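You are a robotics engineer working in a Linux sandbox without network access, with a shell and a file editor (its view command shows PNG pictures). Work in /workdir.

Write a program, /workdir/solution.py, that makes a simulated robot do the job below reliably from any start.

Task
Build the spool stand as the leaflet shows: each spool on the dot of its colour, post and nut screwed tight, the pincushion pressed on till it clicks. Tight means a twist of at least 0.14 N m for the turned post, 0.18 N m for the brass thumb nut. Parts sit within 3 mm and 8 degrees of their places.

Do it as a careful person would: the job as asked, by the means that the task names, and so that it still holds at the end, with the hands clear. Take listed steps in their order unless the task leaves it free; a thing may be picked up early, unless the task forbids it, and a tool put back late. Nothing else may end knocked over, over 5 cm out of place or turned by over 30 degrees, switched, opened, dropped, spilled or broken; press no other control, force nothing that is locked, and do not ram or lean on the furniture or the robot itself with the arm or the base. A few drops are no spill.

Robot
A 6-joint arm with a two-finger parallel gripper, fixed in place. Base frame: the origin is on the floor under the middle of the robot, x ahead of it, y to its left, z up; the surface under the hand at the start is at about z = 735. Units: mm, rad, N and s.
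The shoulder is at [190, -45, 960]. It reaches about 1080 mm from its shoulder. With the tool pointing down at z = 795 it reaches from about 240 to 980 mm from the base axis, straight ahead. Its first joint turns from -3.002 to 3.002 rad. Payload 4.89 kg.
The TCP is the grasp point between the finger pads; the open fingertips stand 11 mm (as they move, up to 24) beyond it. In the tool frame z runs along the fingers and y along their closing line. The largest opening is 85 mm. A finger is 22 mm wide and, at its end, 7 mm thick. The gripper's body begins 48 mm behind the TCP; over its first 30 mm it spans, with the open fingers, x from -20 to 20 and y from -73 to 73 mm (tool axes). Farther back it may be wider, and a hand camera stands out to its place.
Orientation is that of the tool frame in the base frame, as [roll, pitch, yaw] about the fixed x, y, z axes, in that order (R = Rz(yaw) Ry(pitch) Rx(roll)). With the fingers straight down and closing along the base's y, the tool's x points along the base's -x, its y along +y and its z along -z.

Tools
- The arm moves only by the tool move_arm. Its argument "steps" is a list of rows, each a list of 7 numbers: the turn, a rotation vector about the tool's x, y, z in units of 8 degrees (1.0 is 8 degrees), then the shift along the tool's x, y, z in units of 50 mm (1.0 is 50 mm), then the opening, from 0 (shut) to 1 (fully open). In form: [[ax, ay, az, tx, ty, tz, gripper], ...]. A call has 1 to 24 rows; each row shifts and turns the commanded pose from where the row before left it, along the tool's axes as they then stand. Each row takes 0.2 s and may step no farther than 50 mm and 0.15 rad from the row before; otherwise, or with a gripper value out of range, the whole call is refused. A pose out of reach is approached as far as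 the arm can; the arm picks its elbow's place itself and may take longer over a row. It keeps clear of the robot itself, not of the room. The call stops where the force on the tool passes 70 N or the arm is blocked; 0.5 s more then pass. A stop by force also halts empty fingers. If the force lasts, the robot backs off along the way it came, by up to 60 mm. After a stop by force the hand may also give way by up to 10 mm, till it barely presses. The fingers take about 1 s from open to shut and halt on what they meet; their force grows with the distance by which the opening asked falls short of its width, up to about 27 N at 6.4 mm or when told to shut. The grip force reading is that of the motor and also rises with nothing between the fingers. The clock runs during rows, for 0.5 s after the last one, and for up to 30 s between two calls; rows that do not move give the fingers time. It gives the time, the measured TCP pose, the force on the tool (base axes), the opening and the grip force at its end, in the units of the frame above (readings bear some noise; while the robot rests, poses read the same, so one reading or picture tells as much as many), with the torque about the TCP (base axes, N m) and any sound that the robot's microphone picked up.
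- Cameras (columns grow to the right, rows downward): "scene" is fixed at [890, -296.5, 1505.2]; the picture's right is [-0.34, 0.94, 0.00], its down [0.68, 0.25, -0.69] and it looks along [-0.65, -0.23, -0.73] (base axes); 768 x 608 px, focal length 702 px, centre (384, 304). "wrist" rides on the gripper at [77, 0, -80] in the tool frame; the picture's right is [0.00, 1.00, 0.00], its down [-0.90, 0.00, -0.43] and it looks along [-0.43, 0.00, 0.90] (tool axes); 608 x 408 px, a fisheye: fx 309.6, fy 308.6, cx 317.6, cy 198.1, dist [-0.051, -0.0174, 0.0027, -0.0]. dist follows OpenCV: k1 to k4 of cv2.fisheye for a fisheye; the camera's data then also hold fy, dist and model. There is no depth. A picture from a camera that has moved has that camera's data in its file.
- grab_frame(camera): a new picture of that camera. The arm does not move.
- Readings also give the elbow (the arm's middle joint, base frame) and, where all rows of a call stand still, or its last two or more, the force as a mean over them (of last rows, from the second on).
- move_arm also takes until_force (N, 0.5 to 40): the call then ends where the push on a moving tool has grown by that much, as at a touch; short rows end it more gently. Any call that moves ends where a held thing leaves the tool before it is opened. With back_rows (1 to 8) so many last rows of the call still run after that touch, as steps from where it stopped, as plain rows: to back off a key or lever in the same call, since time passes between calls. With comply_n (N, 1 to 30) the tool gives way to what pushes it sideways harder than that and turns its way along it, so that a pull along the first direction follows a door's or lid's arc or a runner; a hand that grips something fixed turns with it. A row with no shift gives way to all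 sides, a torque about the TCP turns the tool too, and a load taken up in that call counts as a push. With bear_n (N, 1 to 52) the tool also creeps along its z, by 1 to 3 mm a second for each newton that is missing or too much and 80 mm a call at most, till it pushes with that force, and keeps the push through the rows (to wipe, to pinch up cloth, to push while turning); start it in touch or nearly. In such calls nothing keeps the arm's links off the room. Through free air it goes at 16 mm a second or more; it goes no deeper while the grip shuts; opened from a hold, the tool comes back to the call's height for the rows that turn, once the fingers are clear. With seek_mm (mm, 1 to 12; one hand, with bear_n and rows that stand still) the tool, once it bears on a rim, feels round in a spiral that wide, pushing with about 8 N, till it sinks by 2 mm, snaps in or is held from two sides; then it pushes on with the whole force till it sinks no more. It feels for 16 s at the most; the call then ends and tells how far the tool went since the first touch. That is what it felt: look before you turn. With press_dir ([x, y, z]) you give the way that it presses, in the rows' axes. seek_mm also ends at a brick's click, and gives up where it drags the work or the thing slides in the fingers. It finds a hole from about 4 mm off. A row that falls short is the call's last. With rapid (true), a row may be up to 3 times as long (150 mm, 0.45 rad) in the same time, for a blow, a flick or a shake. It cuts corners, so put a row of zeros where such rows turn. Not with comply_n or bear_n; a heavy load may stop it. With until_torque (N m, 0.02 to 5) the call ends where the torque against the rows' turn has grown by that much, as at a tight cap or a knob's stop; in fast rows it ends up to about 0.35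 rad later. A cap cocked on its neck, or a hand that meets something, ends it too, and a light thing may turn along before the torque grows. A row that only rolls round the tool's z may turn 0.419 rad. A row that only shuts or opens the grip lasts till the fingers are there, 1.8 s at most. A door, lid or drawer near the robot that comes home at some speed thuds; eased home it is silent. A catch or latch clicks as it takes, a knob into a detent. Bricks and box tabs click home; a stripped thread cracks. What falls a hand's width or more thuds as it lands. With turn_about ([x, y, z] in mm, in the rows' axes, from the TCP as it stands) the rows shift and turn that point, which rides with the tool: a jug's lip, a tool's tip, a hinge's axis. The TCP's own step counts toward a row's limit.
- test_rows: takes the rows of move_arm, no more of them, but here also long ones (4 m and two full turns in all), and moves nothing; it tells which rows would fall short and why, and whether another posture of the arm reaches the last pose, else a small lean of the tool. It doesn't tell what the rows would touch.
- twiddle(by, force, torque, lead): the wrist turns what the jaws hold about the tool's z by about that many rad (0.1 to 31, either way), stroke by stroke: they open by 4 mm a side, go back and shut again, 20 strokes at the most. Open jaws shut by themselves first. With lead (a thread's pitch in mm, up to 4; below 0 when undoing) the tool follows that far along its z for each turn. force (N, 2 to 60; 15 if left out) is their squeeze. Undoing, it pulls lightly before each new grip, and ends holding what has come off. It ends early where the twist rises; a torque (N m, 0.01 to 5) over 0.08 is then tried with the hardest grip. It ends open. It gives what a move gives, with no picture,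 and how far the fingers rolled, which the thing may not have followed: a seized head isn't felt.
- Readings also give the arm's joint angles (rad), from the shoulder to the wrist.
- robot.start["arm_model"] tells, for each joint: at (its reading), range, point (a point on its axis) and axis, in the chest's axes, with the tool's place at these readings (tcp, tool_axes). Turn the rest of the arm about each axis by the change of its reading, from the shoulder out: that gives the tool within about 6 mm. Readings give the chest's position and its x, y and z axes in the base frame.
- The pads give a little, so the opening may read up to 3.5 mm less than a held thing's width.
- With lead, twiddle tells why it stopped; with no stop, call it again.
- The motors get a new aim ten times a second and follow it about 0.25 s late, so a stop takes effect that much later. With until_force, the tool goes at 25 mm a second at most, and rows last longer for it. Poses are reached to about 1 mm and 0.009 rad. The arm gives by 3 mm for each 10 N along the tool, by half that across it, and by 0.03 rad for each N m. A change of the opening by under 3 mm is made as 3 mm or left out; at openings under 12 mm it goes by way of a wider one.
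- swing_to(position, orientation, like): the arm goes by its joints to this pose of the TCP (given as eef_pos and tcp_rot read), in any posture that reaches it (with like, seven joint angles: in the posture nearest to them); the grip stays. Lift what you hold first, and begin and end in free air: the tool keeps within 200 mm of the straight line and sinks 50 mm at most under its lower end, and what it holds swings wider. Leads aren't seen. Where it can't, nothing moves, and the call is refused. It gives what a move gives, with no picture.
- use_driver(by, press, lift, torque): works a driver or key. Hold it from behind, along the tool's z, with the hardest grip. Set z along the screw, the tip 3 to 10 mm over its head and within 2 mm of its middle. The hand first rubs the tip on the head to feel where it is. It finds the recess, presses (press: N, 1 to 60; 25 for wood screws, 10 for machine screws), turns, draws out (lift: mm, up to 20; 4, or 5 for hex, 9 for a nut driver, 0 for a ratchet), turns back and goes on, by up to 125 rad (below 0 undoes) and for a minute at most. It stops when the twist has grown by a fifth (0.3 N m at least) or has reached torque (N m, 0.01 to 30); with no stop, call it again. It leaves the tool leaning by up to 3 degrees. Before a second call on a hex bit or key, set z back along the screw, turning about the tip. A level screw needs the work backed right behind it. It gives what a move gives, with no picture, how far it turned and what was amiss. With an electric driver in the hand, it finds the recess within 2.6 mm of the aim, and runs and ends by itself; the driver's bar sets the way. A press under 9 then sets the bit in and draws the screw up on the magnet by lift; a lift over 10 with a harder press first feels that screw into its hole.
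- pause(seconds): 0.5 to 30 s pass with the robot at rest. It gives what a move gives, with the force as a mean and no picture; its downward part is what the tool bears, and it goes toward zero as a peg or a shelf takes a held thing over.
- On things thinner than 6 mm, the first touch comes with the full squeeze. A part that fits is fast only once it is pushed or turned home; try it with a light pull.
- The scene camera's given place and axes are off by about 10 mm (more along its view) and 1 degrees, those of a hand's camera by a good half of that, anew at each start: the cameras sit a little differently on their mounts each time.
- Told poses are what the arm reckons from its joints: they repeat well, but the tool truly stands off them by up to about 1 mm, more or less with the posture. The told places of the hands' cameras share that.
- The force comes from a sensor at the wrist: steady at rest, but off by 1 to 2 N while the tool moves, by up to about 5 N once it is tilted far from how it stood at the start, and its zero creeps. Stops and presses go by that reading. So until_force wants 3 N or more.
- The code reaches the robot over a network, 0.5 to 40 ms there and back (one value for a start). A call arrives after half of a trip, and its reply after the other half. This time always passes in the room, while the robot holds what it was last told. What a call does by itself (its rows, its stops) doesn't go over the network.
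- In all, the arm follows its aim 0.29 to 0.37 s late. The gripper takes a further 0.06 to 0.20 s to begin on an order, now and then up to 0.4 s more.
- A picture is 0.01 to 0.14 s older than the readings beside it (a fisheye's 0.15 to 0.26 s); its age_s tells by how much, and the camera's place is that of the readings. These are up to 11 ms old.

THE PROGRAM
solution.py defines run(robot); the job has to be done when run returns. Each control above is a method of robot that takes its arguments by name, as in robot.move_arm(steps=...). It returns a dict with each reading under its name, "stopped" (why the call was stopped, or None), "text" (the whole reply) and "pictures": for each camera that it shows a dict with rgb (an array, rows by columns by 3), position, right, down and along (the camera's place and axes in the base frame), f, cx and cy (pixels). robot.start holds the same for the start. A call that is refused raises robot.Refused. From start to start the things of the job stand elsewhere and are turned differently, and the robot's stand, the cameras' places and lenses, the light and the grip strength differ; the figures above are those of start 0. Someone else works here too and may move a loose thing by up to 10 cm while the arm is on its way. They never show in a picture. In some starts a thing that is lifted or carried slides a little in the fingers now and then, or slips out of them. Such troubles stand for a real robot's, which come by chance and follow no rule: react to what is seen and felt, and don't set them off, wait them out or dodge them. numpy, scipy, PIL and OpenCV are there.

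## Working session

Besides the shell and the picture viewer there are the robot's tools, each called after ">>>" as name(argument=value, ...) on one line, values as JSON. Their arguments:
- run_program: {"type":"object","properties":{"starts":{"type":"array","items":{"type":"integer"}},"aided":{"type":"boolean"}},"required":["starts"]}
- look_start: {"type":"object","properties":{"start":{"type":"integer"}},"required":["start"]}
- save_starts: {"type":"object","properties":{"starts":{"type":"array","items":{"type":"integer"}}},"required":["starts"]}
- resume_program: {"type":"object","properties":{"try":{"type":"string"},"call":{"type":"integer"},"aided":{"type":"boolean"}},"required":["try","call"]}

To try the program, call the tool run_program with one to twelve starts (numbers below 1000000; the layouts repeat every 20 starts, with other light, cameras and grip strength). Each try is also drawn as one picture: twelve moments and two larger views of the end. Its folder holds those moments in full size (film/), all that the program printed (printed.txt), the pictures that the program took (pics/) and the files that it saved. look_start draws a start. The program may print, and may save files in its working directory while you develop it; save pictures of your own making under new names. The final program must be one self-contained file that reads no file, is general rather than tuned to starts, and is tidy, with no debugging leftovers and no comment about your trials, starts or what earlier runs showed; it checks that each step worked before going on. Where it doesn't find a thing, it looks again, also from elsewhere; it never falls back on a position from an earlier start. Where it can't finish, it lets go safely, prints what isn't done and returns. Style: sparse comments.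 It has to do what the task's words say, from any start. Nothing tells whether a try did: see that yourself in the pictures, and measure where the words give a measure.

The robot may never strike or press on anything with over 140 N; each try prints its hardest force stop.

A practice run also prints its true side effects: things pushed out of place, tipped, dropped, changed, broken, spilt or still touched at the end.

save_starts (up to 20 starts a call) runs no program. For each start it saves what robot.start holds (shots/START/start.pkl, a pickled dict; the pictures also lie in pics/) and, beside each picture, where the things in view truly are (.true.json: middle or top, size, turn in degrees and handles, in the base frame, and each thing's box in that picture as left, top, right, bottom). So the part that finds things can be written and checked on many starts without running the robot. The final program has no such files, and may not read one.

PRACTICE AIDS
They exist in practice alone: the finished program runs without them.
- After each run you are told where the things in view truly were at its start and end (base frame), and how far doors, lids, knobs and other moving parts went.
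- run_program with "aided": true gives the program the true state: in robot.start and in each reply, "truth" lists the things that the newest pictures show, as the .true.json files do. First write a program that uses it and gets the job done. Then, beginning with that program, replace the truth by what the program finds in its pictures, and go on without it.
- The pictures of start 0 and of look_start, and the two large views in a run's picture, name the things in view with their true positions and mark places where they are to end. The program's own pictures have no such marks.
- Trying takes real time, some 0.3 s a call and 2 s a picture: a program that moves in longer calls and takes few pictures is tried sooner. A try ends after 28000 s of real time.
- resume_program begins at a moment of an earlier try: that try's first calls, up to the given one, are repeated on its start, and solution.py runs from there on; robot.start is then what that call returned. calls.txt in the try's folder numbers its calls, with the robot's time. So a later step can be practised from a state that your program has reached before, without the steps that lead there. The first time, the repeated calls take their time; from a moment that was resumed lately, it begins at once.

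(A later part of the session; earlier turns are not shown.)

```bash
cd /workdir; cat src/j_job.py
```

```text
# ---------------------------------------------------------------- the job

SURVEY = [(-260, 120, 0), (-260, -100, 0), (0, -100, 0), (240, -100, 0), (240, 120, 0),
          (0, 120, 0), (190, -150, PI), (-130, -150, PI)]
CALIBRATION = [(-1.57, 0.6), (-3.6, 0), (-2.1, -0.35), (-0.5, 0), (1.1, 0.1)]
PECKS = 1.2 * np.array([(0, 0), (-1, 0), (1, 0), (0, 1), (0, -1), (-2, 0), (2, 0),
                        (-1, 1), (1, 1), (-1, -1), (1, -1)])
TWISTS = {POST: (0.28, 0.17), NUT: (0.31, 0.22)}  # N m: aimed for, and the least accepted
PITCH = 1.25


class Job:
    def __init__(self, robot):
        self.robot, self.arm = robot, Arm(robot)
        self.mount, self.tint = np.zeros(6), None
        self.stand = self.room = self.held = self.missed_at = self.unreached = None
        place, axes = View(robot.start["pictures"]["wrist"]).told
        self.camera = (place - self.arm.place) @ self.arm.axes, self.arm.axes.T @ axes

    # Moving

    def move(self, *goals, **options):
        """Returns whether a touch ended the move, if it was to feel for one."""
        stop = self.arm.move(*goals, **options)
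        self.check_hold(stop)
        if stop == "out of reach":
            self.unreached = np.array(goals[-1])
            raise OutOfReach("the arm did not reach")
        if stop and "until_force" not in options:
            raise Trouble(f"the arm stopped: {stop}")
        return bool(stop)

    def check_hold(self, stop=None):
        if self.held and ("left the tool" in (stop or "")
                          or self.arm.width < grip_width(self.held.shape) - 7):
            name, self.held, self.missed_at = self.held.shape.name, None, self.arm.place
            raise Trouble(f"the {name} slipped out")

    def travel(self, goal):
        """Goes over everything to the goal. Where the arm gets stuck, it draws in and goes on."""
        for _ in range(3):
            try:
                return self.fly(goal)
            except OutOfReach:
                self.arm.move(self.arm.pose + np.r_[40 * unit(EASY - self.arm.pose[:2]), 0, 0, 0, 0])
        self.fly(goal)

    def fly(self, goal):
        if self.room is None:
            return self.move(goal)
        opening = self.arm.width if self.held else max(self.arm.width, self.arm.opening)
        path = self.room.route(goal, opening, self.held)
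        for leg in path[:1], path[1:], [goal]:
            if np.abs(np.array(leg) - self.arm.pose).max() > 1e-6:
                self.move(*leg)

    def rise(self, height):
        self.move(raised(self.arm.pose, height), step=20)

    def release(self):
        self.held = None
        self.arm.grip(self.arm.width + 11)

    # Looking

    def look(self):
        self.arm.wait()
        self.check_hold()
        view = View(self.robot.grab_frame(camera="wrist")["pictures"]["wrist"], self.mount)
        axes = view.told[1] @ self.camera[1].T
        self.arm.sync((view.told[0] - axes @ self.camera[0], axes))
        view.mask_hand((self.arm.place, axes), self.arm.width, 12 if self.tint is None else 3)
        if self.tint is not None:
            view.balance(self.tint)
        return view

    def look_from(self, place, yaw, tilt):
        """A picture with the camera at this place, or as near to it as the arm reaches."""
        place = place - hand_axes(yaw, tilt) @ self.camera[0]
        self.travel(self.arm.nearest(pose_of(place, yaw, tilt)))
        return self.look()

    def look_at(self, point, distance, yaw, tilt):
        place = point - distance * hand_axes(yaw, tilt) @ [-0.35, 0, 0.937]
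        return self.look_from(place, yaw, tilt)

    def survey(self, centre, yaw=-PI / 2):
        self.arm.opening = 0
        above = np.r_[centre[:2], NOMINAL_TABLE + 395]
        return [self.look_from(above + [x, y, 0], wrap(yaw + about + 1.2) - 1.2, 0.25)
                for x, y, about in SURVEY]

    def begin(self):
        """Finds the foot, calibrates the hand's camera on it, and takes stock of the table."""
        views = [View(picture) for picture in self.robot.start["pictures"].values()]
        centre, span = self.arm.place, 700
        for attempt in range(4):
            self.move(pose_of([*self.arm.place[:2], NOMINAL_TABLE + 325], self.arm.pose[3]))
            score, *foot = max(spot_foot(view, centre, span) for view in views)
            if score > 0.6:
                centre = np.array(foot[:2])
            else:
                centre = centre + 0.5 * (self.robot.start["pictures"]["scene"]["position"][:2] - centre[:2])
            views, span = self.survey(centre), 440
            score, *foot = max(spot_foot(view, centre, 120) for view in best_views(
                views, np.r_[centre, NOMINAL_TABLE], 3))
            if score < 0.7:
                continue
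            foot = np.insert(foot, 2, NOMINAL_TABLE + FOOT_TOP)
            self.arm.opening = 85
            close = [self.look_at(foot[:3], 200, *angles) for angles in CALIBRATION]
            foot, mount, quality = calibrate(views + close, foot)
            if quality > 0.5:
                break
        else:
            raise Trouble("the foot was not found")
        self.mount, self.tint, views = mount, table_tint(close, foot), views + close
        for view in views:
            view.remount(mount)
            view.mask_hand(view.hand, view.opening, 3)
            view.balance(self.tint)
        self.stand = Stand(foot)
        self.room = Room(self.arm, self.stand, views)

    def look_round(self):
        """Searches about the place where a part went missing."""
        spot, self.missed_at = np.r_[self.missed_at[:2], self.room.level], None
        self.travel(self.arm.nearest(raised(self.arm.pose, 30), self.arm.strain(self.arm.pose)))
        self.arm.opening = 0
        views = [self.look_at(spot, 270, yaw, 0) for yaw in (-2.7, -1.2, 0.3)]
        self.room.take_stock(views, spot, 150)

    def look_for(self, shape):
        """Searches the whole table and then the stand, from other sides each time."""
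        room, centre = self.room, self.stand.centre
        for yaw in -3.3, -PI / 2, 0.2:
            if self.known(shape):
                return
            views = self.survey(centre, yaw)
            room.take_stock(views, centre, TABLE_SPAN)
            if not any(body in room.sure for body in self.known(shape)):
                views += [self.look_at(centre, 260, about, 0.35) for about in (-3.6, -2.1, -0.6, 1)]
                room.take_stock(views, centre, 130)
                room.take_stock(views, centre, FOOT_RADIUS, centre[2])
                if self.stand.tier.filled:
                    room.take_stock(views, centre, TIER.radius, centre[2] + TIER_SEAT + 7.5)
        if not self.known(shape):
            raise Lost(f"the {shape.name} was not found")

    def known(self, shape):
        return [body for body in self.room.loose if body.shape is shape]

    def confirm(self, body):
        """Measures a loose part anew from close by."""
        view, others = self.look(), self.room.bodies(body)
        trials = [body, body.moved(axes=turn(PI * UP))][:1 + body.lying]
        score, seen = max((locate(trial, [view], 14, FLAT, UP, 0.3 * body.lying, others)
                           for trial in trials), key=lambda fit: fit[0])
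        if score < (0.16 if body in self.room.sure else 0.27):
            self.room.refute(body)
            if body in self.room.sure:
                self.missed_at = body.middle
            raise Trouble(f"the {body.shape.name} is not where it was")
        self.room.loose.remove(body)
        self.room.note(seen)
        return seen

    def track(self, view):
        """Follows the held part if it has slid in the fingers. Returns it as it is in the room."""
        body, views = self.held.carried(*view.hand), [view.unmasked()]
        (x, y, z), others = view.hand[1].T, self.stand.bodies() + self.stand.bare_pins()
        free = locate(body, views, 9, np.array([x, z]), y, 0.25, others)
        slid = locate(body, views, 9, z[None], others=others)
        score, fit = free if free[0] > max(1.8 * slid[0], 0.33) else slid
        if score > 0.15 and norm(fit.base - body.base) > 1.0:
            body, self.held = fit, fit.within(*view.hand)
        return body

    def sight(self):
        """Measures the held part and the stand anew."""
        view = self.look()
        others = [self.track(view)] if self.held else []
        if not self.stand.sight(view, others):
            pose, before = self.arm.pose, self.stand.centre.copy()
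            self.find_stand()
            if norm(self.stand.centre - before) > 4:
                raise Trouble("the stand has been moved")
            self.travel(pose)
        return view

    def find_stand(self):
        views = [self.look_from(self.stand.centre - 360 * hand_axes(yaw, 0.3)[:, 2], yaw, 0.3)
                 for yaw in (-3.3, -1.4, 0.5)]
        for view in views if self.held else []:
            view.mask([self.held.balls()[:, :3]], 8)
        self.stand.seek(views)
        for view in views * 2:
            self.stand.sight(view)

    # Handling

    def take(self, shape):
        if self.missed_at is not None:
            self.look_round()
        if not self.known(shape):
            self.look_for(shape)
        body = min(self.known(shape), key=lambda b: (b not in self.room.sure, b.lying))
        for measured in range(4):
            pose, opening = self.room.feasible_grasp(body)
            off = raised(pose, HOVER) - self.arm.pose
            if measured and norm(off[:3]) < 15 and norm(off[3:]) < 0.2 or measured == 3:
                break
            self.arm.opening = opening
            self.travel(raised(pose, HOVER))
            body = self.confirm(body)
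        self.arm.opening = opening
        self.move(raised(pose, HOVER - 3))
        if self.move(pose, step=5, until_force=5):
            self.move(raised(pose, HOVER), step=20)
            self.arm.barred.append(pose)
            raise Trouble(f"the hand met something on its way to the {shape.name}")
        self.room.loose.remove(body)
        if abs(self.arm.grip(0) - grip_width(shape)) > 4.5:
            self.missed_at = body.middle
            self.arm.grip(opening)
            self.rise(HOVER)
            raise Trouble(f"the {shape.name} was not caught")
        view = self.look()
        side = self.arm.axes[:, 1] * [1, 1, 0]
        body = body.moved(side * ((self.arm.place - body.middle) @ self.arm.axes[:, 1]))
        body = locate(body, [view.unmasked()], 3, FLAT, UP, 0.1 * body.lying)[1]
        if shape in REVERSIBLE and body.axis @ self.arm.axes[:, 2] > 0:
            body = Body(shape, body.at(shape.height), -body.axis)
        self.held = body.within(*view.hand)
        self.arm.barred.clear()

    def set_down(self):
        """Puts the held part on bare table: standing if the grip allows it, else lying."""
        tilt = upright_tilt(self.held)
        if abs(tilt) > 0.65:
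            tilt = wrap(tilt + PI / 2, PI)
        pose, body = self.room.free_place(self.held, tilt)
        self.travel(raised(pose, 20))
        self.move(pose, step=2, until_force=4)
        self.release()
        self.room.note(body)
        self.rise(HOVER)

    def fetch(self, shape):
        """Gets the part into a grip in which it can be held upright."""
        for _ in range(4):
            if not self.held:
                self.take(shape)
            if abs(upright_tilt(self.held)) < (0.95 if shape in TWISTS else 0.45):
                return
            self.set_down()
        raise Trouble(f"the {shape.name} could not be stood up")

    def depth(self, slot):
        """How far the held part's underside is below the tip of its pin."""
        base = self.held.carried(self.arm.place, self.arm.axes).base
        return self.stand.point(slot, slot.tip)[2] - base[2]

    def lower(self, slot, bottom):
        """Goes down till the part stops sinking, giving way where it rubs on the pin."""
        for _ in range(5):
            before = self.depth(slot)
            if not self.move(bottom, step=1, until_force=4) or self.depth(slot) < max(before + 1, 2):
                return
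            bottom[:2] = self.arm.pose[:2]

    def engaged(self, slot):
        self.track(self.look())
        return self.depth(slot) > 0.55 * (slot.tip - slot.rest)

    def insert(self, slot):
        """Lowers the held part over its pin, and lets go only once it has sunk onto it."""
        yaws = YAWS
        if slot.shape is CUSHION:
            view = self.look()
            seam = seam_direction(self.held.carried(*view.hand), view)
            yaws = YAWS[::3] + wrap(self.arm.pose[3] + self.stand.red - seam - YAWS[0], PI / 4)
        cost, yaw = self.room.best_placing(slot, self.held, yaws)
        if cost == np.inf:
            raise Trouble("the stand is out of reach with this grip")

        def pose(height, aside=(0, 0)):
            base = self.stand.point(slot, height) + turn(yaw * UP) @ [*aside, 0]
            return pose_holding(self.held, base, yaw, upright_tilt(self.held))

        # The tier would hide the stand, so it is held to one side for the first look.
        self.travel(pose(slot.tip + 22, (85 * (slot.shape is TIER), 0)))
        self.sight()
        self.move(pose(slot.tip + 22))
        for aside in PECKS:
            self.move(pose(slot.tip + 6, aside), step=5, until_force=5)
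            self.sight()
            self.move(pose(slot.tip + 4, aside), step=2)
            bottom = kept_above(pose(slot.rest - 1.5, aside),
                                self.stand.point(slot, slot.rest)[2] - 1.5, self.arm.width)
            self.lower(slot, bottom)
            if self.engaged(slot):
                return
            if slot.shape is CUSHION:
                self.check_hold(self.arm.feel_round())
                if self.engaged(slot):
                    return
        raise Trouble(f"the {slot.shape.name} did not go onto its pin")

    def seen_at(self, slot, view):
        body = self.stand.body(slot)
        others = [b for b in self.stand.bodies() if norm(b.base - body.base) > 1e-6]
        score, seen = locate(body, [view], 4, others=others)
        return score > 0.15 and norm(seen.base - body.base) < 2.2

    def check(self, slot):
        """Whether the part sits where it should; if in doubt, also as seen from other sides."""
        if self.seen_at(slot, self.sight()):
            return True
        inward = self.stand.direction(slot) + PI
        for yaw in wrap(inward + np.array([0.5, -0.5]) + 1.2) - 1.2:
            self.look_at(self.stand.body(slot).middle, 170, np.clip(yaw, -3.9, 1.5), 0.3)
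            if self.seen_at(slot, self.sight()):
                return True
        return False

    def put_on(self, slot):
        self.insert(slot)
        if slot.shape is CUSHION:
            slot.done = self.press()
        self.release()
        slot.height = slot.seat if slot.done else slot.rest
        self.rise(35)

    def grip_from_above(self, slot, yaw):
        """Brings the open fingers down around a part at the stand's middle."""
        (height, bite), width = GRIPS[slot.shape], grip_width(slot.shape)

        def pose():
            return pose_of(self.stand.point(slot, slot.height + height - bite + fingertip(width)), yaw)

        self.arm.opening = width + 14
        self.travel(raised(pose(), 40))
        self.sight()
        self.move(raised(pose(), 35))
        if self.move(pose(), step=5, until_force=5):
            self.rise(40)
            raise Trouble(f"the hand met the {slot.shape.name}")

    def screw(self, slot):
        middle_yaw = self.arm.reading["joint angles"][0]
        if slot.height > slot.seat:
            self.grip_from_above(slot, middle_yaw)
            for _ in range(6):
                self.arm.reading = self.robot.twiddle(by=31, force=15, torque=0.08, lead=PITCH)
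                if self.arm.reading["stopped"]:
                    break
            self.arm.sync()
            slot.height = slot.seat
            self.rise(40)
        self.grip_from_above(slot, middle_yaw)
        twist = self.tighten(*TWISTS[slot.shape])
        self.rise(40)
        if twist < TWISTS[slot.shape][1]:
            slot.height = slot.seat + 0.5
            raise Trouble(f"the {slot.shape.name} is not tight")

    def twist(self):
        twists = []
        for _ in range(3):
            self.arm.wait()
            twists.append(self.arm.reading["torque"][2])
        return np.mean(twists)

    def tighten(self, aim, least):
        """Turns the part in small steps till it resists enough. Returns the greatest twist."""
        opening, zero, twists = self.arm.opening, self.twist(), [0.0]
        self.arm.grip(0)
        for _ in range(24):
            self.move(self.arm.pose - [0, 0, 0, 0.035, 0, 0])
            twists.append(self.twist() - zero)
            slipping = len(twists) > 12 and least < max(twists) < max(twists[:-10]) + 0.01
            if twists[-1] > aim or slipping:
                break
        self.arm.grip(opening)
        return max(twists)

    def turn_tier(self):
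        """Turns the tier on the post till one of its pins points to the red dot."""
        for _ in range(3):
            self.stand.sight_pins(self.sight(), FIFTH / 2)
            self.stand.twist = wrap(self.stand.twist, FIFTH)
            if abs(self.stand.twist - 0.02) < 0.04:
                return
            self.grip_from_above(self.stand.tier, np.clip(self.arm.pose[3], -2.8, 0.5))
            opening = self.arm.opening
            self.arm.grip(0)
            self.move(self.arm.pose + [0, 0, 0, 0.02 - self.stand.twist, 0, 0])
            self.arm.grip(opening)
            self.rise(40)
        raise Trouble("the upper tier did not turn")

    def press(self):
        """Presses straight down in small steps. Returns whether a click was heard."""
        start, zero = self.arm.reading["eef_pos"][2], self.arm.reading["force"][2]
        clicked, force = False, 0
        while not clicked and force < 54 and self.arm.reading["eef_pos"][2] > start - 6:
            self.move(raised(self.arm.pose, -1.5))
            clicked = any(sound in self.arm.reading["text"] for sound in ("snap", "click"))
            force = self.arm.reading["force"][2] - zero
        self.move(pose_of(self.arm.reading["eef_pos"], *self.arm.pose[3:]))
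        return clicked

    def press_with_fingertips(self, slot):
        top = pose_of(self.stand.point(slot, slot.rest + slot.shape.height + fingertip(0)), -1.2)
        self.arm.opening = 0
        self.travel(raised(top, 15))
        self.move(raised(top, -6), step=1, until_force=4)
        clicked = self.press()
        self.rise(35)
        if not clicked:
            raise Trouble("the pincushion did not click")
        slot.height = slot.seat

    def fill(self, slot):
        if not slot.filled:
            self.fetch(slot.shape)
            self.put_on(slot)
        if not self.check(slot):
            self.missed_at, slot.height, slot.done = self.stand.point(slot, 0), None, False
            raise Trouble(f"the {slot.shape.name} is not on its pin")
        if slot.shape in TWISTS:
            self.screw(slot)
            if not self.check(slot):
                slot.height = slot.rest
                raise Trouble(f"the {slot.shape.name} is not screwed down")
        if slot.shape is TIER:
            self.turn_tier()
        if slot.shape is NUT:
            self.stand.sight_pins(self.sight(), 0.4)
        if slot.shape is CUSHION and not slot.done:
            self.press_with_fingertips(slot)
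        slot.done = True

    def build(self):
        self.begin()
        for slot in self.stand.slots:
            for attempt in range(1, 15):
                try:
                    if self.held and attempt % 3 == 0:
                        self.set_down()
                    self.fill(slot)
                    break
                except Trouble as trouble:
                    print(f"{slot.shape.name}: {trouble}")
                    if isinstance(trouble, OutOfReach):
                        self.arm.barred.append(self.unreached)
            else:
                raise Lost(f"the {slot.shape.name} could not be put in place")

    def withdraw(self):
        """Puts down what the hand still holds and lifts the hand clear."""
        for _ in range(3):
            try:
                if self.held:
                    self.set_down()
                clear = pose_of([*self.arm.place[:2], NOMINAL_TABLE + 320], self.arm.pose[3])
                self.travel(self.arm.nearest(clear))
                return
            except Trouble as trouble:
                print(trouble)


def run(robot):
    job = Job(robot)
    try:
        job.build()
    except (Trouble, Lost, robot.Refused) as trouble:
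        print(f"Stopping: {trouble}")
    job.withdraw()
    left = [slot.shape.name for slot in job.stand.slots if not slot.done] if job.stand else ["all"]
    print("Not done: " + ", ".join(left) if left else "The spool stand is built.")
```

```bash
cd /workdir; cat dev/z_debug.py; echo ------; cat dev/z_resume.py; echo -----; cat dev/lg.py; echo ----; cat dev/sum.sh; ls; ls runs* tries* 2>/dev/null | tail -20
```

```text
# ---- DEBUG
import pickle,time,traceback
np.set_printoptions(precision=1,suppress=True,linewidth=200)
LOG=[];JOB=[None]
def _t(): return f"[{JOB[0].arm.reading['time_s']:.0f}s p{len(LOG)}]"
def _wrap(cls,name,after):
    f=getattr(cls,name)
    def g(self,*a,**k):
        pre=copy.deepcopy((getattr(self,'centre',None),getattr(self,'red',None),getattr(self,'twist',None))) if cls is Stand else getattr(self,'held',None)
        r=f(self,*a,**k);after(self,pre,r,*a,**k);return r
    setattr(cls,name,g)
def _b(b): return None if b is None else (b.shape.name,b.base.copy(),b.axis.copy())
def _look(j,pre,v):
    LOG.append(dict(pic={k:x for k,x in PIC[0].items()},hand=v.hand,w=v.opening,mount=j.mount,tint=j.tint,held=_b(j.held),truth=TRUTH[0],
      stand=j.stand and (j.stand.centre.copy(),j.stand.red,j.stand.twist,[s.height for s in j.stand.slots]),loose=j.room and [_b(b) for b in j.room.loose],t=j.arm.reading['time_s']))
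_wrap(Job,'look',_look)
PIC=[None];TRUTH=[None];SC=[]
_locate=locate
def locate(*a,**k):
    r=_locate(*a,**k);SC.append(r);del SC[:-4];return r
def _true(b):
    c=[(norm(np.array(t['centre'])-b.middle),t) for t in TRUTH[0] or [] if b.shape.name.split()[-1] in t['name'] and 'leaflet' not in t['name']]
    if not c: return ''
    t=min(c,key=lambda x:x[0])[1];return f" err{b.middle-t['centre']} tilt{t['tilt']}"
_wrap(Job,'confirm',lambda j,p,r,b:print(_t(),' confirm',b.shape.name,'%.2f'%max(s[0] for s in SC[-1-b.lying:]),r.middle,'d',r.middle-b.middle,_true(r)))
_wrap(Job,'take',lambda j,p,r,s:print(_t(),'TAKE',s.name,'w',j.arm.width,'%.2f'%SC[-1][0],'held',j.held.base,'tilt %.2f'%upright_tilt(j.held),'pose',j.arm.pose[3:]))
def _tr(j,pre,r,v):
    b=pre.carried(*v.hand);f,s=SC[-2:];d=lambda q:(q.middle-b.middle)@v.hand[1]
    print(_t(),'  track free %.2f'%f[0],d(f[1]),'%.0fdeg'%np.degrees(norm(f[1].axis-b.axis)),'slid %.2f'%s[0],'%.1f'%d(s[1])[2],'CHANGED' if j.held is not pre else '',_true(r))
_wrap(Job,'track',_tr)
_wrap(Stand,'sight',lambda s,p,r,*a:print(_t(),'  stand',r,'%.2f'%getattr(s,'match',0),s.centre,'d',s.centre-p[0],'red %.1f tw %.1f'%(np.degrees(s.red),np.degrees(s.twist))))
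_wrap(Job,'engaged',lambda j,p,r,s:print(_t(),' depth %.1f of %.1f'%(j.depth(s),s.tip-s.rest),'F',j.arm.reading['force'],'off',(j.held.carried(j.arm.place,j.arm.axes).base-j.stand.point(s,s.rest))@turn(j.arm.pose[3]*UP)))
_wrap(Job,'seen_at',lambda j,p,r,s,v:print(_t(),' seen',r,'%.2f'%SC[-1][0],SC[-1][1].base-j.stand.body(s).base,_true(j.stand.body(s))))
_wrap(Job,'twist',lambda j,p,r:print('%.2f'%r,end=' '))
_wrap(Job,'tighten',lambda j,p,r,*a:print(_t(),'TIGHT %.2f'%r))
_wrap(Job,'press',lambda j,p,r,*a:print(_t(),'PRESS',r,PF[0]))
_wrap(Job,'set_down',lambda j,p,r,*a:print(_t(),'SET DOWN',j.room.loose[-1].middle,j.room.loose[-1].axis))
_wrap(Room,'take_stock',lambda r,p,_,*a:print(_t(),'STOCK',' '.join(f"{b.shape.name[:3]}{'' if b in r.sure else '?'}{'_' if b.lying else ''}({b.middle[0]:.0f},{b.middle[1]:.0f})" for b in r.loose)))
PF=[0]
class Spy:
    def __init__(s,r): s.r=r;s.start=r.start;s.Refused=r.Refused
    def __getattr__(s,n):
        def f(**k):
            o=getattr(s.r,n)(**k)
            if n=='grab_frame': PIC[0]=o['pictures']['wrist'];TRUTH[0]=o.get('truth')
            else:
                h=[l for l in o['text'].split('\n') if 'heard' in l]
                if h: print(_t(),'   ',h,o['force']);PF[0]=o['force']
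                if n=='twiddle': print(_t(),'twiddle',o['fingers rolled'],o['stopped'],o['eef_pos'])
                elif o['stopped'] and 'by as much as was ask' not in o['stopped']: print(_t(),'   stop:',o['stopped'],o['eef_pos'])
                if 'out of reach' in o['text']: print(_t(),'REACH',o['text'][:400].replace('\n',' | '),o['joint angles'],JOB[0].arm.pose)
            return o
        return f
_init=Job.__init__
def _i(s,r): JOB[0]=s;_init(s,r)
Job.__init__=_i
_run=run
def run(robot):
    t0=time.process_time()
    try: _run(Spy(robot))
    except Exception: print(traceback.format_exc())
    finally:
        print('cpu %.0f'%(time.process_time()-t0));print(' '*1500);pickle.dump(LOG,open('log.pkl','wb'))
------

def restore(robot,runname,p):
    import glob
    L=pickle.load(open(glob.glob(f'/workdir/runs/{runname}*/log.pkl')[0],'rb'));e=L[p]
    st=pickle.load(open(f"/workdir/shots/{int(glob.glob(f'/workdir/runs/{runname}*')[0].split('start')[-1])%20}/start.pkl",'rb'))
    now=dict(robot.start);robot.start=st;j=Job(robot);robot.start=now
    SH={s.name:s for s in GRIPS};B=lambda t:t and Body(SH[t[0]],t[1],t[2])
    j.camera=((View(e['pic']).told[0]-e['hand'][0])@e['hand'][1],e['hand'][1].T@View(e['pic']).told[1])
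    j.mount,j.tint,j.held=e['mount'],e['tint'],B(e['held'])
    c,r,t,h=e['stand'];j.stand=Stand(np.r_[c,r]);j.stand.twist=t
    for sl,x in zip(j.stand.slots,h): sl.height=x;sl.done=x==sl.seat
    V=[];N=[i for i,q in enumerate(L) if q["stand"]][0]
    for q in L[:N]:
        v=View(q['pic'],j.mount);v.mask_hand(q['hand'],q['w'],3);v.balance(j.tint);V.append(v)
    room=j.room=Room.__new__(Room);room.arm,room.stand=j.arm,j.stand;c0=L[N]['stand'][0];room.level=c0[2]-FOOT_TOP
    room.loose=[B(b) for b in L[N]['loose']];room.refuted=[]
    room.ground=Ground(V,c0,room.level,room.loose+Stand(np.r_[c0,0]).bodies());room.loose=[B(b) for b in e['loose']];room.sure=set(room.loose)
    j.arm.wait();j.arm.sync();j.arm.opening=0 if j.held else j.arm.width
    return j
-----
from data import *
SH={s.name:s for s in GRIPS}
def B(t): return t and Body(SH[t[0]],t[1],t[2])
def getlog(run):
    return pickle.load(open(glob.glob(f'/workdir/runs/{run}*/log.pkl')[0],'rb'))
def view(L,i):
    e=L[i];k=L[-1];v=View(e['pic'],k['mount']);v.pic=e['pic'];v.mask_hand(e['hand'],e['w'],3);v.balance(k['tint']);return v
def stand(L,i):
    c,r,t,h=L[i]['stand'];s=Stand(np.r_[c,r]);s.twist=t
    for sl,x in zip(s.slots,h): sl.height=x
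    return s
def over(L,i,bs,c=None,size=260,k=2.5,bare=False):
    v=view(L,i);c=v.pixel(bs[0].middle if c is None else c).astype(int);o=c-size//2
    im=cv2.resize(cv2.getRectSubPix(v.pic['rgb'][:,:,::-1].copy(),(size,size),(float(o[0]+size/2-.5),float(o[1]+size/2-.5))),None,fx=k,fy=k,interpolation=cv2.INTER_CUBIC)
    for n,b in enumerate([] if bare else bs):
        P,_=b.outline(v.place,3)
        for q in bs:
            if q is not b: P=P[~q.hides(P,v.place)]
        for p in (v.pixel(P)-o+.5)*k-.5: cv2.circle(im,(int(round(p[0])),int(round(p[1]))),1,(0,255,0) if n==0 else (255,255,0),-1)
    cv2.putText(im,str(i+1),(4,20),0,.7,(255,255,255),2);return im
def show(L,ps,cols=3,**kw):
    ims=[]
    for p in ps:
        i=p-1;j=min(i+1,len(L)-1);h=B(L[i]['held'] or L[j]['held'])
        bs=([h.carried(*L[i]['hand'])] if h else [])+stand(L,j).bodies()[::-1]
        ims.append(over(L,i,bs,**kw))
    mont(ims,'/workdir/dev/a.png',cols)
----
#!/bin/bash
# short summary of a debug run
for d in "$@"; do for f in /workdir/runs/$d*/printed.txt; do echo "== $f"
grep -v -E "track|stand True" $f | python3 -c "
import sys,re
for l in sys.stdin:
    l=l.rstrip()
    if not l.strip(): continue
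    m=re.search(r'depth (-?[\d.]+) of ([\d.]+)',l)
    if m and float(m[1])>.8*float(m[2]) and float(m[1])<float(m[2])+2 and float(m[2])>4: continue
    if 'seen True' in l and float(l.split('seen True')[1].split()[0])>.25: continue
    if ' confirm ' in l:
        sc=float(re.search(r' (\d\.\d\d) \[',l)[1]);d=[abs(float(x)) for x in re.search(r' d \[(.*?)\]',l)[1].split()]
        if sc>.35 and max(d)<4: continue
    if 'TAKE' in l and re.search(r'tilt -?0.0\d',l) and float(re.search(r' (\d\.\d\d) held',l)[1])>.3: continue
    if 'twiddle' in l and 'None' in l: continue
    print(l[:270 if 'STOCK' in l else 170])
"; grep CHANGED $f | cut -c1-150; done; done
dev
mk.sh
pics
runs
shots
solution.py
src
start0
023_start9
024_start0
025_start0
025_start13
026_start0
026_start13
026_start9
027_start9
028_start13
028_start3
028_start7
028_start9
029_start13
030_start13
031_start22
031_start25
031_start26
031_start29
031_start33
031_start39
```

View /workdir/start0/pics/000_scene.png

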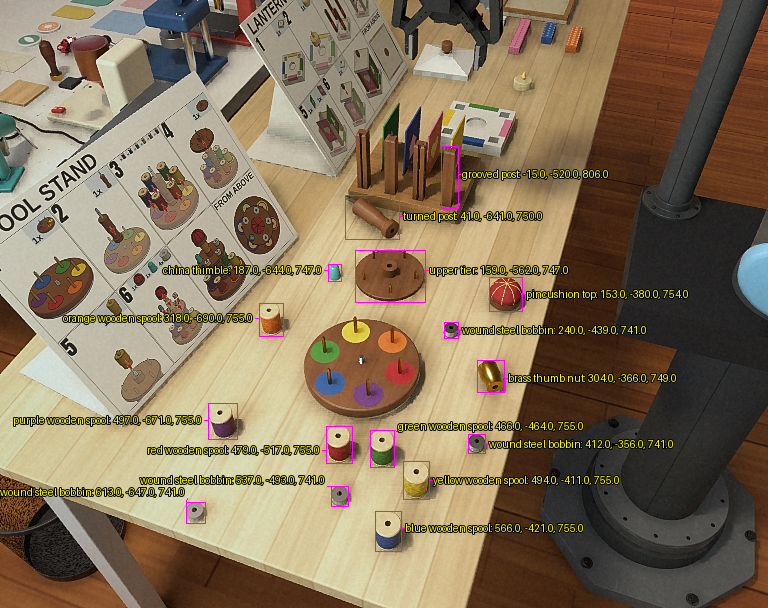

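```bash
cd /workdir; ls runs/031_start26 dev; dev/sum.sh 031_start26 | cut -c1-200 | head -120
```

```text
dev:
a.png
b.png
b0.pkl
b1.pkl
b10.pkl
b11.pkl
b12.pkl
b13.pkl
b14.pkl
b15.pkl
b16.pkl
b17.pkl
b18.pkl
b19.pkl
b2.pkl
b3.pkl
b4.pkl
b5.pkl
b6.pkl
b7.pkl
b8.pkl
b9.pkl
base.py
cal.py
cal0.npy
cal1.npy
cal10.npy
cal11.npy
cal12.npy
cal13.npy
cal14.npy
cal15.npy
cal16.npy
cal17.npy
cal18.npy
cal19.npy
cal2.npy
cal3.npy
cal4.npy
cal5.npy
cal6.npy
cal7.npy
cal8.npy
cal9.npy
col.pkl
collect.py
data.py
leaf.png
lg.py
m0.png
m1.png
m2.png
m3.png
m4.png
m7.npy
meas.py
mont.py
parts.png
src_028
sum.sh
t1.py
t2.py
t3.py
t_beg.py
t_c2.py
t_c3.py
t_cal.py
t_close.py
t_col.py
t_foot.py
t_ground.py
t_held.py
t_miss.py
t_opt.py
t_pins.py
t_plan.py
t_prof.py
t_reach.py
t_reach2.py
t_reach3.py
t_search.py
t_side.py
t_sight.py
t_slide.py
t_spot.py
t_tier.py
t_track.py
t_true.py
track.pkl
vis0.py
z_debug.py
z_resume.py

runs/031_start26:
calls.txt
film
film.png
log.pkl
pics
printed.txt
solution.py
== /workdir/runs/031_start26/printed.txt
[58s p13] STOCK pos_(207,-400) upp(237,-530) pin(209,-638) nut_(126,-564) red(423,-372) ora(557,-382) yel(532,-465) gre(618,-411) blu(541,-594) pur(430,-642) thi(240,-302) bob(351,-343) bob(624,-506) 
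[100s p15] TAKE post w 29.6 0.35 held [-55.1  -0.7  15.8] tilt 1.57 pose [-0.5 -0.   0. ]
[112s p15] SET DOWN [ 179.6 -386.2  749.7] [0.7 0.7 0. ]
[128s p17] TAKE post w 30.0 0.41 held [38.3 -0.5 56.7] tilt -0.79 pose [0.8 0.8 0. ]
[145s p20]  depth -1.1 of 5.5 F [1.2, -1.1, -0.6] off [ 1.2 -0.3  6.6]
[238s p24] twiddle 6.301 the twist at the wrist rose to the torque asked for [399.5, -485.3, 846.1]
0.03 0.17 0.17 0.21 0.23 0.23 0.20 0.15 0.12 0.25 0.26 0.25 0.24 0.38 [353s p25] TIGHT 0.36
[672s p75] TAKE nut w 28.0 0.54 held [14.7 -0.8 34.7] tilt -0.79 pose [ 0.7  0.8 -0. ]
[691s p78]  depth 3.8 of 3.8 F [1.4, -0.6, 0.0] off [-0.7  0.8 -0. ]
[838s p80] twiddle 3.334 the twist at the wrist rose to the torque asked for [399.8, -485.5, 904.2]
0.03 0.17 0.20 0.20 0.20 0.21 0.21 0.35 [917s p81] TIGHT 0.32
[935s p85]     ['heard: thud'] [0.1, 0.7, -0.6]
[935s p85]    stop: stopped in row 4: the held thing left the tool; the commanded pose is now the measured one [396.4, -440.6, 946.5]
bobbin: the bobbin slipped out
[955s p88] STOCK pin(209,-638) thi(240,-302) bob(624,-506) bob(642,-663) bob(635,-551) bob(339,-380)
bobbin: the hand met something on its way to the bobbin
[1183s p125]  depth 7.2 of 9.0 F [-0.1, 0.6, -0.7] off [-0.6  0.2  1.8]
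[1197s p125] PRESS False [0.1, 0.7, -0.6]
[1197s p125]     ['heard: thud'] [0.6, 0.2, -0.4]
[1200s p126]  seen False 0.00 [3.9 2.5 0. ]  err[ -42.4 -110.   166.9] tilt132
[1205s p128]  seen False 0.02 [-2.3 -2.2  0. ]  err[ -42.2 -109.9  166. ] tilt132
[1211s p130]  seen False 0.01 [ 0.7 -1.7  0. ]  err[ -42.3 -109.9  166.3] tilt132
pincushion: the pincushion is not on its pin
[1214s p130]    stop: stopped in row 1: the force on the tool passed its limit at 70 N (the readings are from after the stop); the commanded pose is now the measured one 
pincushion: the arm stopped: stopped in row 1: the force on the tool passed its limit at 70 N (the readings are from after the stop); the commanded pose is now the measur
[1256s p138] STOCK pin(438,-375)
[1262s p139]  confirm pincushion 0.34 [ 441.2 -380.3  754.3] d [ 2.9 -4.9  0. ]  err[ 0.2 -3.3 -2.7] tilt132
[1267s p140]  confirm pincushion 0.32 [ 441.5 -381.   754.3] d [ 0.3 -0.7  0. ]  err[ 0.5 -4.  -2.7] tilt132
[1274s p141] TAKE pincushion w 46.8 0.30 held [-0.6 -2.2 24.7] tilt -0.00 pose [-1.6 -0.  -0. ]
[1288s p145]  depth -1.1 of 9.0 F [-0.2, 0.0, 0.2] off [-0.3 -0.3 10.1]
[1307s p146]  depth -0.8 of 9.0 F [1.0, -1.1, 6.0] off [ 0.1 -0.1  9.8]
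[1314s p148]  depth -0.7 of 9.0 F [0.6, 0.2, -0.9] off [-1.5 -0.1  9.7]
[1332s p149]  depth -0.8 of 9.0 F [1.3, -0.2, 7.3] off [-0.8 -0.4  9.8]
[1339s p151]  depth -0.5 of 9.0 F [-0.6, 1.1, 0.0] off [1.3 0.2 9.5]
[1357s p152]  depth -0.3 of 9.0 F [0.2, 1.3, 9.4] off [ 1.9 -0.   9.3]
[1364s p154]  depth -0.9 of 9.0 F [0.0, 0.3, -0.1] off [-0.2  1.7  9.9]
[1382s p155]  depth -0.7 of 9.0 F [-4.9, -0.6, 8.8] off [-4.6  1.4  9.7]
[1389s p157]  depth -0.4 of 9.0 F [0.4, 1.4, 1.0] off [-0.  -1.2  9.4]
[1408s p158]  depth -0.2 of 9.0 F [0.5, 1.8, 8.2] off [ 0.5 -0.8  9.2]
[1414s p160]  depth -0.4 of 9.0 F [0.2, 0.8, 0.0] off [-2.   0.2  9.4]
[1433s p161]  depth -0.4 of 9.0 F [-0.1, 2.1, 8.3] off [-1.  -0.2  9.4]
[1440s p163]  depth -0.6 of 9.0 F [-0.1, 0.3, -0.3] off [2.2 0.2 9.6]
[1458s p164]  depth -0.5 of 9.0 F [-0.5, 0.5, 9.3] off [2.9 0.1 9.5]
[1465s p166]  depth -0.8 of 9.0 F [-0.1, 0.1, -0.3] off [-1.2  0.8  9.8]
[1483s p167]  depth -0.9 of 9.0 F [1.2, 0.5, 7.8] off [-0.4  0.3  9.9]
[1490s p169]  depth -0.5 of 9.0 F [0.3, -0.2, 0.4] off [1.3 1.4 9.5]
[1509s p170]  depth -0.3 of 9.0 F [-2.8, -3.2, 7.7] off [-2.5 -0.9  9.3]
[1516s p172]  depth -0.2 of 9.0 F [-0.4, 0.4, -0.2] off [-1.1 -1.3  9.2]
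[1534s p173]  depth -0.1 of 9.0 F [-0.2, 1.3, 8.4] off [-0.  -1.1  9.1]
[1541s p175]  depth -0.2 of 9.0 F [0.0, 0.1, 0.8] off [ 1.  -1.4  9.2]
[1559s p176]  depth -0.1 of 9.0 F [0.7, -0.1, 5.5] off [ 1.6 -1.9  9.1]
pincushion: the pincushion did not go onto its pin
[1572s p180]  depth -0.3 of 9.0 F [0.0, 0.3, -0.1] off [-0.  -0.2  9.3]
[1590s p181]  depth -0.4 of 9.0 F [-0.4, 2.3, 8.8] off [0.5 0.3 9.4]
[1597s p183]  depth -0.5 of 9.0 F [0.2, 0.3, 0.4] off [-0.7  0.4  9.5]
[1616s p184]  depth -0.3 of 9.0 F [1.5, 0.0, 6.1] off [-0.3 -0.   9.3]
[1622s p186]  depth -0.3 of 9.0 F [-0.2, 0.7, -0.1] off [ 1.  -0.4  9.3]
[1641s p187]  depth -0.1 of 9.0 F [2.1, 0.8, 8.7] off [ 1.9 -0.7  9.1]
[1647s p189]  depth -0.3 of 9.0 F [-0.5, 0.6, -0.3] off [0.  1.4 9.3]
[1666s p190]  depth -0.3 of 9.0 F [2.7, 4.4, 8.9] off [1.  2.5 9.3]
[1672s p192]  depth 0.3 of 9.0 F [-0.1, 0.6, 0.2] off [-0.1 -1.1  8.7]
[1691s p193]  depth 0.2 of 9.0 F [1.0, 0.6, 8.3] off [ 0.5 -1.1  8.8]
[1698s p195]  depth -0.1 of 9.0 F [0.3, 0.6, 0.4] off [-3.1  0.3  9.1]
[1716s p196]  depth 0.1 of 9.0 F [1.1, -0.2, 8.0] off [-2.5 -0.1  8.9]
[1723s p198]  depth 0.0 of 9.0 F [0.3, 0.6, 0.3] off [ 2.  -0.6  9. ]
[1742s p199]  depth -0.0 of 9.0 F [-0.6, 0.9, 8.3] off [ 2.3 -0.4  9. ]
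[1748s p201]  depth -0.2 of 9.0 F [-0.2, 0.0, 0.7] off [-1.4  1.4  9.2]
[1767s p202]  depth -0.1 of 9.0 F [-4.6, -0.2, 8.4] off [-5.1  1.5  9.1]
[1773s p204]  depth -0.2 of 9.0 F [0.6, 0.1, 0.2] off [1.3 1.1 9.2]
[1792s p205]  depth -0.2 of 9.0 F [2.7, 0.0, 7.2] off [2.1 1.1 9.2]
[1799s p207]  depth 0.2 of 9.0 F [0.3, 0.4, 0.5] off [-1.6 -2.2  8.8]
[1817s p208]  depth 0.3 of 9.0 F [-0.4, 1.6, 8.4] off [-0.7 -2.3  8.7]
[1824s p210]  depth -0.2 of 9.0 F [0.5, 0.4, 0.3] off [ 0.8 -1.   9.2]
[1842s p211]  depth -0.3 of 9.0 F [1.3, -0.4, 8.0] off [ 1.5 -1.1  9.3]
pincushion: the pincushion did not go onto its pin
[1855s p215]  depth 0.2 of 9.0 F [-0.2, -0.2, 1.1] off [0.1 0.6 8.8]
[1873s p216]  depth 0.3 of 9.0 F [1.2, -0.1, 8.2] off [ 1.1 -0.7  8.7]
[1880s p218]  depth 0.0 of 9.0 F [0.3, 0.0, 0.1] off [-1.5  0.1  9. ]
[1898s p219]  depth -0.2 of 9.0 F [1.6, 0.0, 8.6] off [-0.8  0.   9.2]
[1905s p221]  depth -0.1 of 9.0 F [0.3, 0.5, 0.5] off [1.3 0.2 9.1]
[1924s p222]  depth -0.0 of 9.0 F [2.1, -1.6, 6.3] off [ 1.2 -0.6  9. ]
[1931s p224]  depth -0.2 of 9.0 F [0.3, 0.5, 0.2] off [0.7 1.  9.2]
[1949s p225]  depth 0.2 of 9.0 F [1.3, -0.1, 7.0] off [ 2.  -0.9  8.8]
[1956s p227]  depth 0.1 of 9.0 F [0.0, 0.1, -0.1] off [ 0.2 -1.   8.9]
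[1974s p228]  depth -2.3 of 9.0 F [0.9, -0.4, 8.2] off [ 0.7 -1.4 11.3]
[1980s p230]  depth -2.4 of 9.0 F [0.3, -0.2, 0.3] off [-2.9 -0.1 11.4]
[1999s p231]  depth -2.2 of 9.0 F [1.2, -0.4, 9.1] off [-2.5 -0.2 11.2]
[2005s p233]  depth -2.4 of 9.0 F [0.1, -0.1, 0.5] off [ 2.2 -0.2 11.4]
[2024s p234]  depth -2.3 of 9.0 F [-0.8, 1.4, 8.6] off [ 3.  -0.6 11.3]
[2030s p236]  depth -2.9 of 9.0 F [0.3, 0.2, 0.0] off [-1.1  1.5 11.9]
[2048s p237]  depth -2.6 of 9.0 F [-4.0, 0.4, 9.4] off [-5.2  1.2 11.6]
[2055s p239]  depth -2.4 of 9.0 F [-0.7, 0.6, -0.2] off [ 1.5  1.5 11.4]
[2074s p240]  depth -2.4 of 9.0 F [1.5, 2.1, 7.0] off [ 2.8  1.8 11.4]
[2080s p242]  depth -2.2 of 9.0 F [0.0, 0.3, -0.2] off [-0.7 -1.1 11.2]
[2098s p243]  depth -2.1 of 9.0 F [-0.8, 1.0, 7.7] off [-0.  -1.  11.1]
[2105s p245]  depth -2.2 of 9.0 F [0.3, 0.2, -0.1] off [ 1.4 -1.2 11.2]
[2123s p246]  depth -2.4 of 9.0 F [0.3, 0.8, 8.7] off [ 2.  -1.4 11.4]
pincushion: the pincushion did not go onto its pin
[2134s p246] SET DOWN [ 518.7 -587.4  754.3] [0. 0. 1.]
[2137s p247]  confirm pincushion 0.26 [ 523.2 -580.4  754.3] d [4.4 7.  0. ]  err[ 1.2 -3.4 -2.7] tilt132
[2144s p248] TAKE pincushion w 46.8 0.28 held [-2.3  1.  24.3] tilt 0.00 pose [-1.3  0.  -0. ]
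[2158s p252]  depth -0.1 of 9.0 F [0.2, 0.3, 0.6] off [0.3 0.4 9.1]
[2177s p253]  depth -0.0 of 9.0 F [0.7, 0.9, 9.0] off [0.8 0.3 9. ]
[2184s p255]  depth -0.4 of 9.0 F [-0.2, -0.1, 0.3] off [-1.  -0.2  9.4]
[2202s p256]  depth -0.2 of 9.0 F [1.3, 0.8, 8.2] off [-0.3 -0.4  9.2]
[2209s p258]  depth -0.1 of 9.0 F [0.2, 0.5, 0.8] off [1.1 0.  9.1]
[2228s p259]  depth -0.0 of 9.0 F [2.8, 0.6, 6.2] off [ 8.  -0.9  9. ]
[2235s p261]  depth 0.1 of 9.0 F [0.0, 0.2, 0.5] off [-0.2  1.5  8.9]
[2235s p261]    stop: stopped in row 2: it sank and bears again, or is held from two sides; the commanded pose is now the measured one [391.3, -473.4, 934.1]
[2249s p262]  depth 5.7 of 9.0 F [-0.6, 0.5, -0.2] off [-13.3   0.6   3.3]
[2263s p262] PRESS False [0.6, 0.2, -0.4]
[2263s p262]     ['heard: thud'] [-0.5, 0.8, -0.9]
[2266s p263]  seen False 0.01 [1. 1. 0.]  err[ 64.7 -82.8 168.6] tilt0
[2270s p265]  seen False 0.03 [-2.4 -2.7  0. ]  err[ 64.8 -81.5 169.2] tilt0
[2276s p267]  seen False 0.01 [ 1.1 -2.   0. ]  err[ 64.3 -81.6 169.5] tilt0
pincushion: the pincushion is not on its pin
[2279s p267]    stop: stopped in row 1: the force on the tool passed its limit at 70 N (the readings are from after the stop); the commanded pose is now the measured one 
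pincushion: the arm stopped: stopped in row 1: the force on the tool passed its limit at 70 N (the readings are from after the stop); the commanded pose is now the measur
[2320s p275] STOCK pin(334,-407)
```

```bash
cd /workdir; grep -n -E "p(8[5-9]|9[0-2]|11[89]|12[0-6])\]" runs/031_start26/printed.txt | cut -c1-200; echo; grep -n -E "p2(7[4-9]|8[0-9])\]|^pincushion" runs/031_start26/printed.txt | tail -32 | cut -c1-200
```

```text
121:[933s p85] TAKE bobbin w 19.6 0.54 held [ 0.1 -0.8 26.3] tilt 0.00 pose [-1.3  0.  -0. ]
122:[935s p85]     ['heard: thud'] [0.1, 0.7, -0.6]
123:[935s p85]    stop: stopped in row 4: the held thing left the tool; the commanded pose is now the measured one [396.4, -440.6, 946.5]
125:[955s p88] STOCK pin(209,-638) thi(240,-302) bob(624,-506) bob(642,-663) bob(635,-551) bob(339,-380)
126:[962s p89]  confirm bobbin 0.58 [ 624.1 -506.   740.4] d [0.3 0.1 0. ]  err[ 0.1 -1.  -0.6] tilt0
127:[969s p90] TAKE bobbin w 20.0 0.46 held [-0.2 -0.8 26.5] tilt -0.00 pose [ 1. -0.  0.]
128:[978s p91]   track free 0.57 [-1.2  0.   1. ] 1deg slid 0.54 -0.2   err[-0.3 -1.5 -0.5] tilt0
129:[978s p91]   stand True 0.75 [ 398.7 -486.9  757.9] d [ 0.1 -0.   0.2] red 89.9 tw 0.0
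130:[981s p92]   track free 0.56 [-1.   0.   0.8] 1deg slid 0.54 -0.2   err[-0.3 -1.1 -0.6] tilt0
131:[981s p92]   stand True 0.75 [ 398.4 -486.9  757.8] d [-0.2  0.  -0.1] red 89.9 tw -0.2
174:[1148s p118]   track free 0.45 [-3.4 -0.   3.2] 1deg slid 0.51 -0.1   err[-0.  -1.5 -0.8] tilt0
175:[1148s p118]  depth 16.4 of 17.2 F [0.7, 0.1, 0.5] off [-0.   0.   0.8]
176:[1152s p119]   stand True 0.65 [ 398.  -486.7  757. ] d [-0.   0.1 -0.5] red 89.9 tw -0.7
177:[1152s p119]  seen True 0.69 [-0.7 -0.3  0. ]  err[-0.1 -1.3 -2. ] tilt0
178:[1158s p120]  confirm pincushion 0.65 [ 208.2 -638.5  754.3] d [-0.6 -0.6  0. ]  err[-0.8 -1.5  0.3] tilt0
179:[1166s p121] TAKE pincushion w 47.6 0.57 held [-0.6 -0.8 24.8] tilt -0.00 pose [-2.9 -0.   0. ]
180:[1173s p123]   track free 0.37 [-9.4 -0.  -0.7] 12deg slid 0.13 -9.0 CHANGED  err[  0.2 -11.3 -11.6] tilt0
181:[1173s p123]   stand True 0.64 [ 398.6 -486.9  758. ] d [ 0.6 -0.3  1. ] red 89.9 tw -0.7
182:[1177s p124]   track free 0.40 [-1.4 -0.   2.5] 4deg slid 0.35 1.8 CHANGED  err[  0.6 -13.7 -11.5] tilt12
183:[1177s p124]   stand True 0.73 [ 398.6 -487.   757.8] d [ 0.  -0.1 -0.2] red 89.9 tw -0.7
184:[1183s p125]   track free 0.43 [-1.4  0.   0.4] 1deg slid 0.39 -1.8 CHANGED  err[  0.8 -13.4  -9.3] tilt12
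185:[1183s p125]  depth 7.2 of 9.0 F [-0.1, 0.6, -0.7] off [-0.6  0.2  1.8]
186:[1197s p125] PRESS False [0.1, 0.7, -0.6]
187:[1197s p125]     ['heard: thud'] [0.6, 0.2, -0.4]
188:[1200s p126]   stand True 0.70 [ 398.6 -487.   757.8] d [-0.   0.1 -0. ] red 89.9 tw -0.7
189:[1200s p126]  seen False 0.00 [3.9 2.5 0. ]  err[ -42.4 -110.   166.9] tilt132

194:pincushion: the pincushion is not on its pin
196:pincushion: the arm stopped: stopped in row 1: the force on the tool passed its limit at 70 N (the readings are from after the stop); the commanded pose is now the measured one
269:pincushion: the pincushion did not go onto its pin
338:pincushion: the pincushion did not go onto its pin
407:pincushion: the pincushion did not go onto its pin
446:pincushion: the pincushion is not on its pin
448:pincushion: the arm stopped: stopped in row 1: the force on the tool passed its limit at 70 N (the readings are from after the stop); the commanded pose is now the measured one
449:[2320s p275] STOCK pin(334,-407)
450:[2326s p276]  confirm pincushion 0.64 [ 334.9 -407.8  754.3] d [ 0.9 -0.6  0. ]  err[-0.1 -1.8  0.3] tilt0
451:pincushion: the hand met something on its way to the pincushion
452:[2336s p277]  confirm pincushion 0.55 [ 334.5 -407.6  754.3] d [-0.4  0.2  0. ]  err[-0.5 -1.6  0.3] tilt0
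453:pincushion: the hand met something on its way to the pincushion
454:[2347s p278]  confirm pincushion 0.60 [ 335.2 -407.6  754.3] d [ 0.6 -0.   0. ]  err[ 0.2 -1.6  0.3] tilt0
455:pincushion: the hand met something on its way to the pincushion
456:[2358s p279]  confirm pincushion 0.54 [ 334.9 -408.1  754.3] d [-0.3 -0.5  0. ]  err[-0.1 -2.1  0.3] tilt0
457:[2362s p280]  confirm pincushion 0.69 [ 335.  -408.8  754.3] d [ 0.1 -0.7  0. ]  err[ 0.  -2.8  0.3] tilt0
458:[2370s p281] TAKE pincushion w 46.4 0.42 held [ 1.3 -1.  26.7] tilt -0.30 pose [-1.1 -0.3 -0. ]
459:[2376s p283]   track free 0.52 [-1.1 -0.   2.5] 7deg slid 0.51 -0.3   err[ 0.9 -4.9  0.1] tilt0
460:[2376s p283]   stand True 0.75 [ 399.6 -488.1  757.7] d [ 0.3 -0.6  0.3] red 89.9 tw -0.7
461:[2379s p284]   track free 0.54 [ 0.3 -0.  -0.1] 6deg slid 0.50 -0.2   err[ 0.4 -4.4 -0.5] tilt0
462:[2379s p284]   stand True 0.77 [ 399.4 -488.   757.6] d [-0.1  0.1 -0. ] red 89.9 tw -0.7
463:[2384s p285]   track free 0.54 [-0.2  0.   0.5] 2deg slid 0.51 -0.3   err[ 0.3 -5.3 -0.4] tilt0
464:[2384s p285]  depth -0.8 of 9.0 F [1.1, -0.1, 0.4] off [-0.7  0.1  9.8]
465:[2384s p285]    stop: stopped in row 2: it sank and bears again, or is held from two sides; the commanded pose is now the measured one [399.6, -484.0, 930.7]
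466:[2391s p286]   track free 0.54 [ 0.2  0.  -0.2] 1deg slid 0.52 -0.2   err[ 0.4 -5.5 -0.1] tilt0
467:[2391s p286]  depth 7.8 of 9.0 F [0.4, 0.4, 0.9] off [4.  0.7 1.2]
468:[2396s p286]     ['heard: snap'] [0.1, 2.3, 18.3]
469:[2398s p286] PRESS True [0.1, 2.3, 18.3]
470:[2401s p287]   stand True 0.70 [ 399.3 -487.9  757.5] d [-0.1  0.1 -0.1] red 89.9 tw -0.7
471:[2401s p287]  seen False 0.66 [ 1.1 -2.1  0. ]  err[-0.7 -1.9 -1.3] tilt0
472:[2406s p289]   stand True 0.67 [ 399.5 -487.9  757.4] d [ 0.3  0.  -0.1] red 89.9 tw -0.7
473:[2406s p289]  seen True 0.53 [0.  0.2 0. ]  err[-0.5 -1.9 -1.5] tilt0
```

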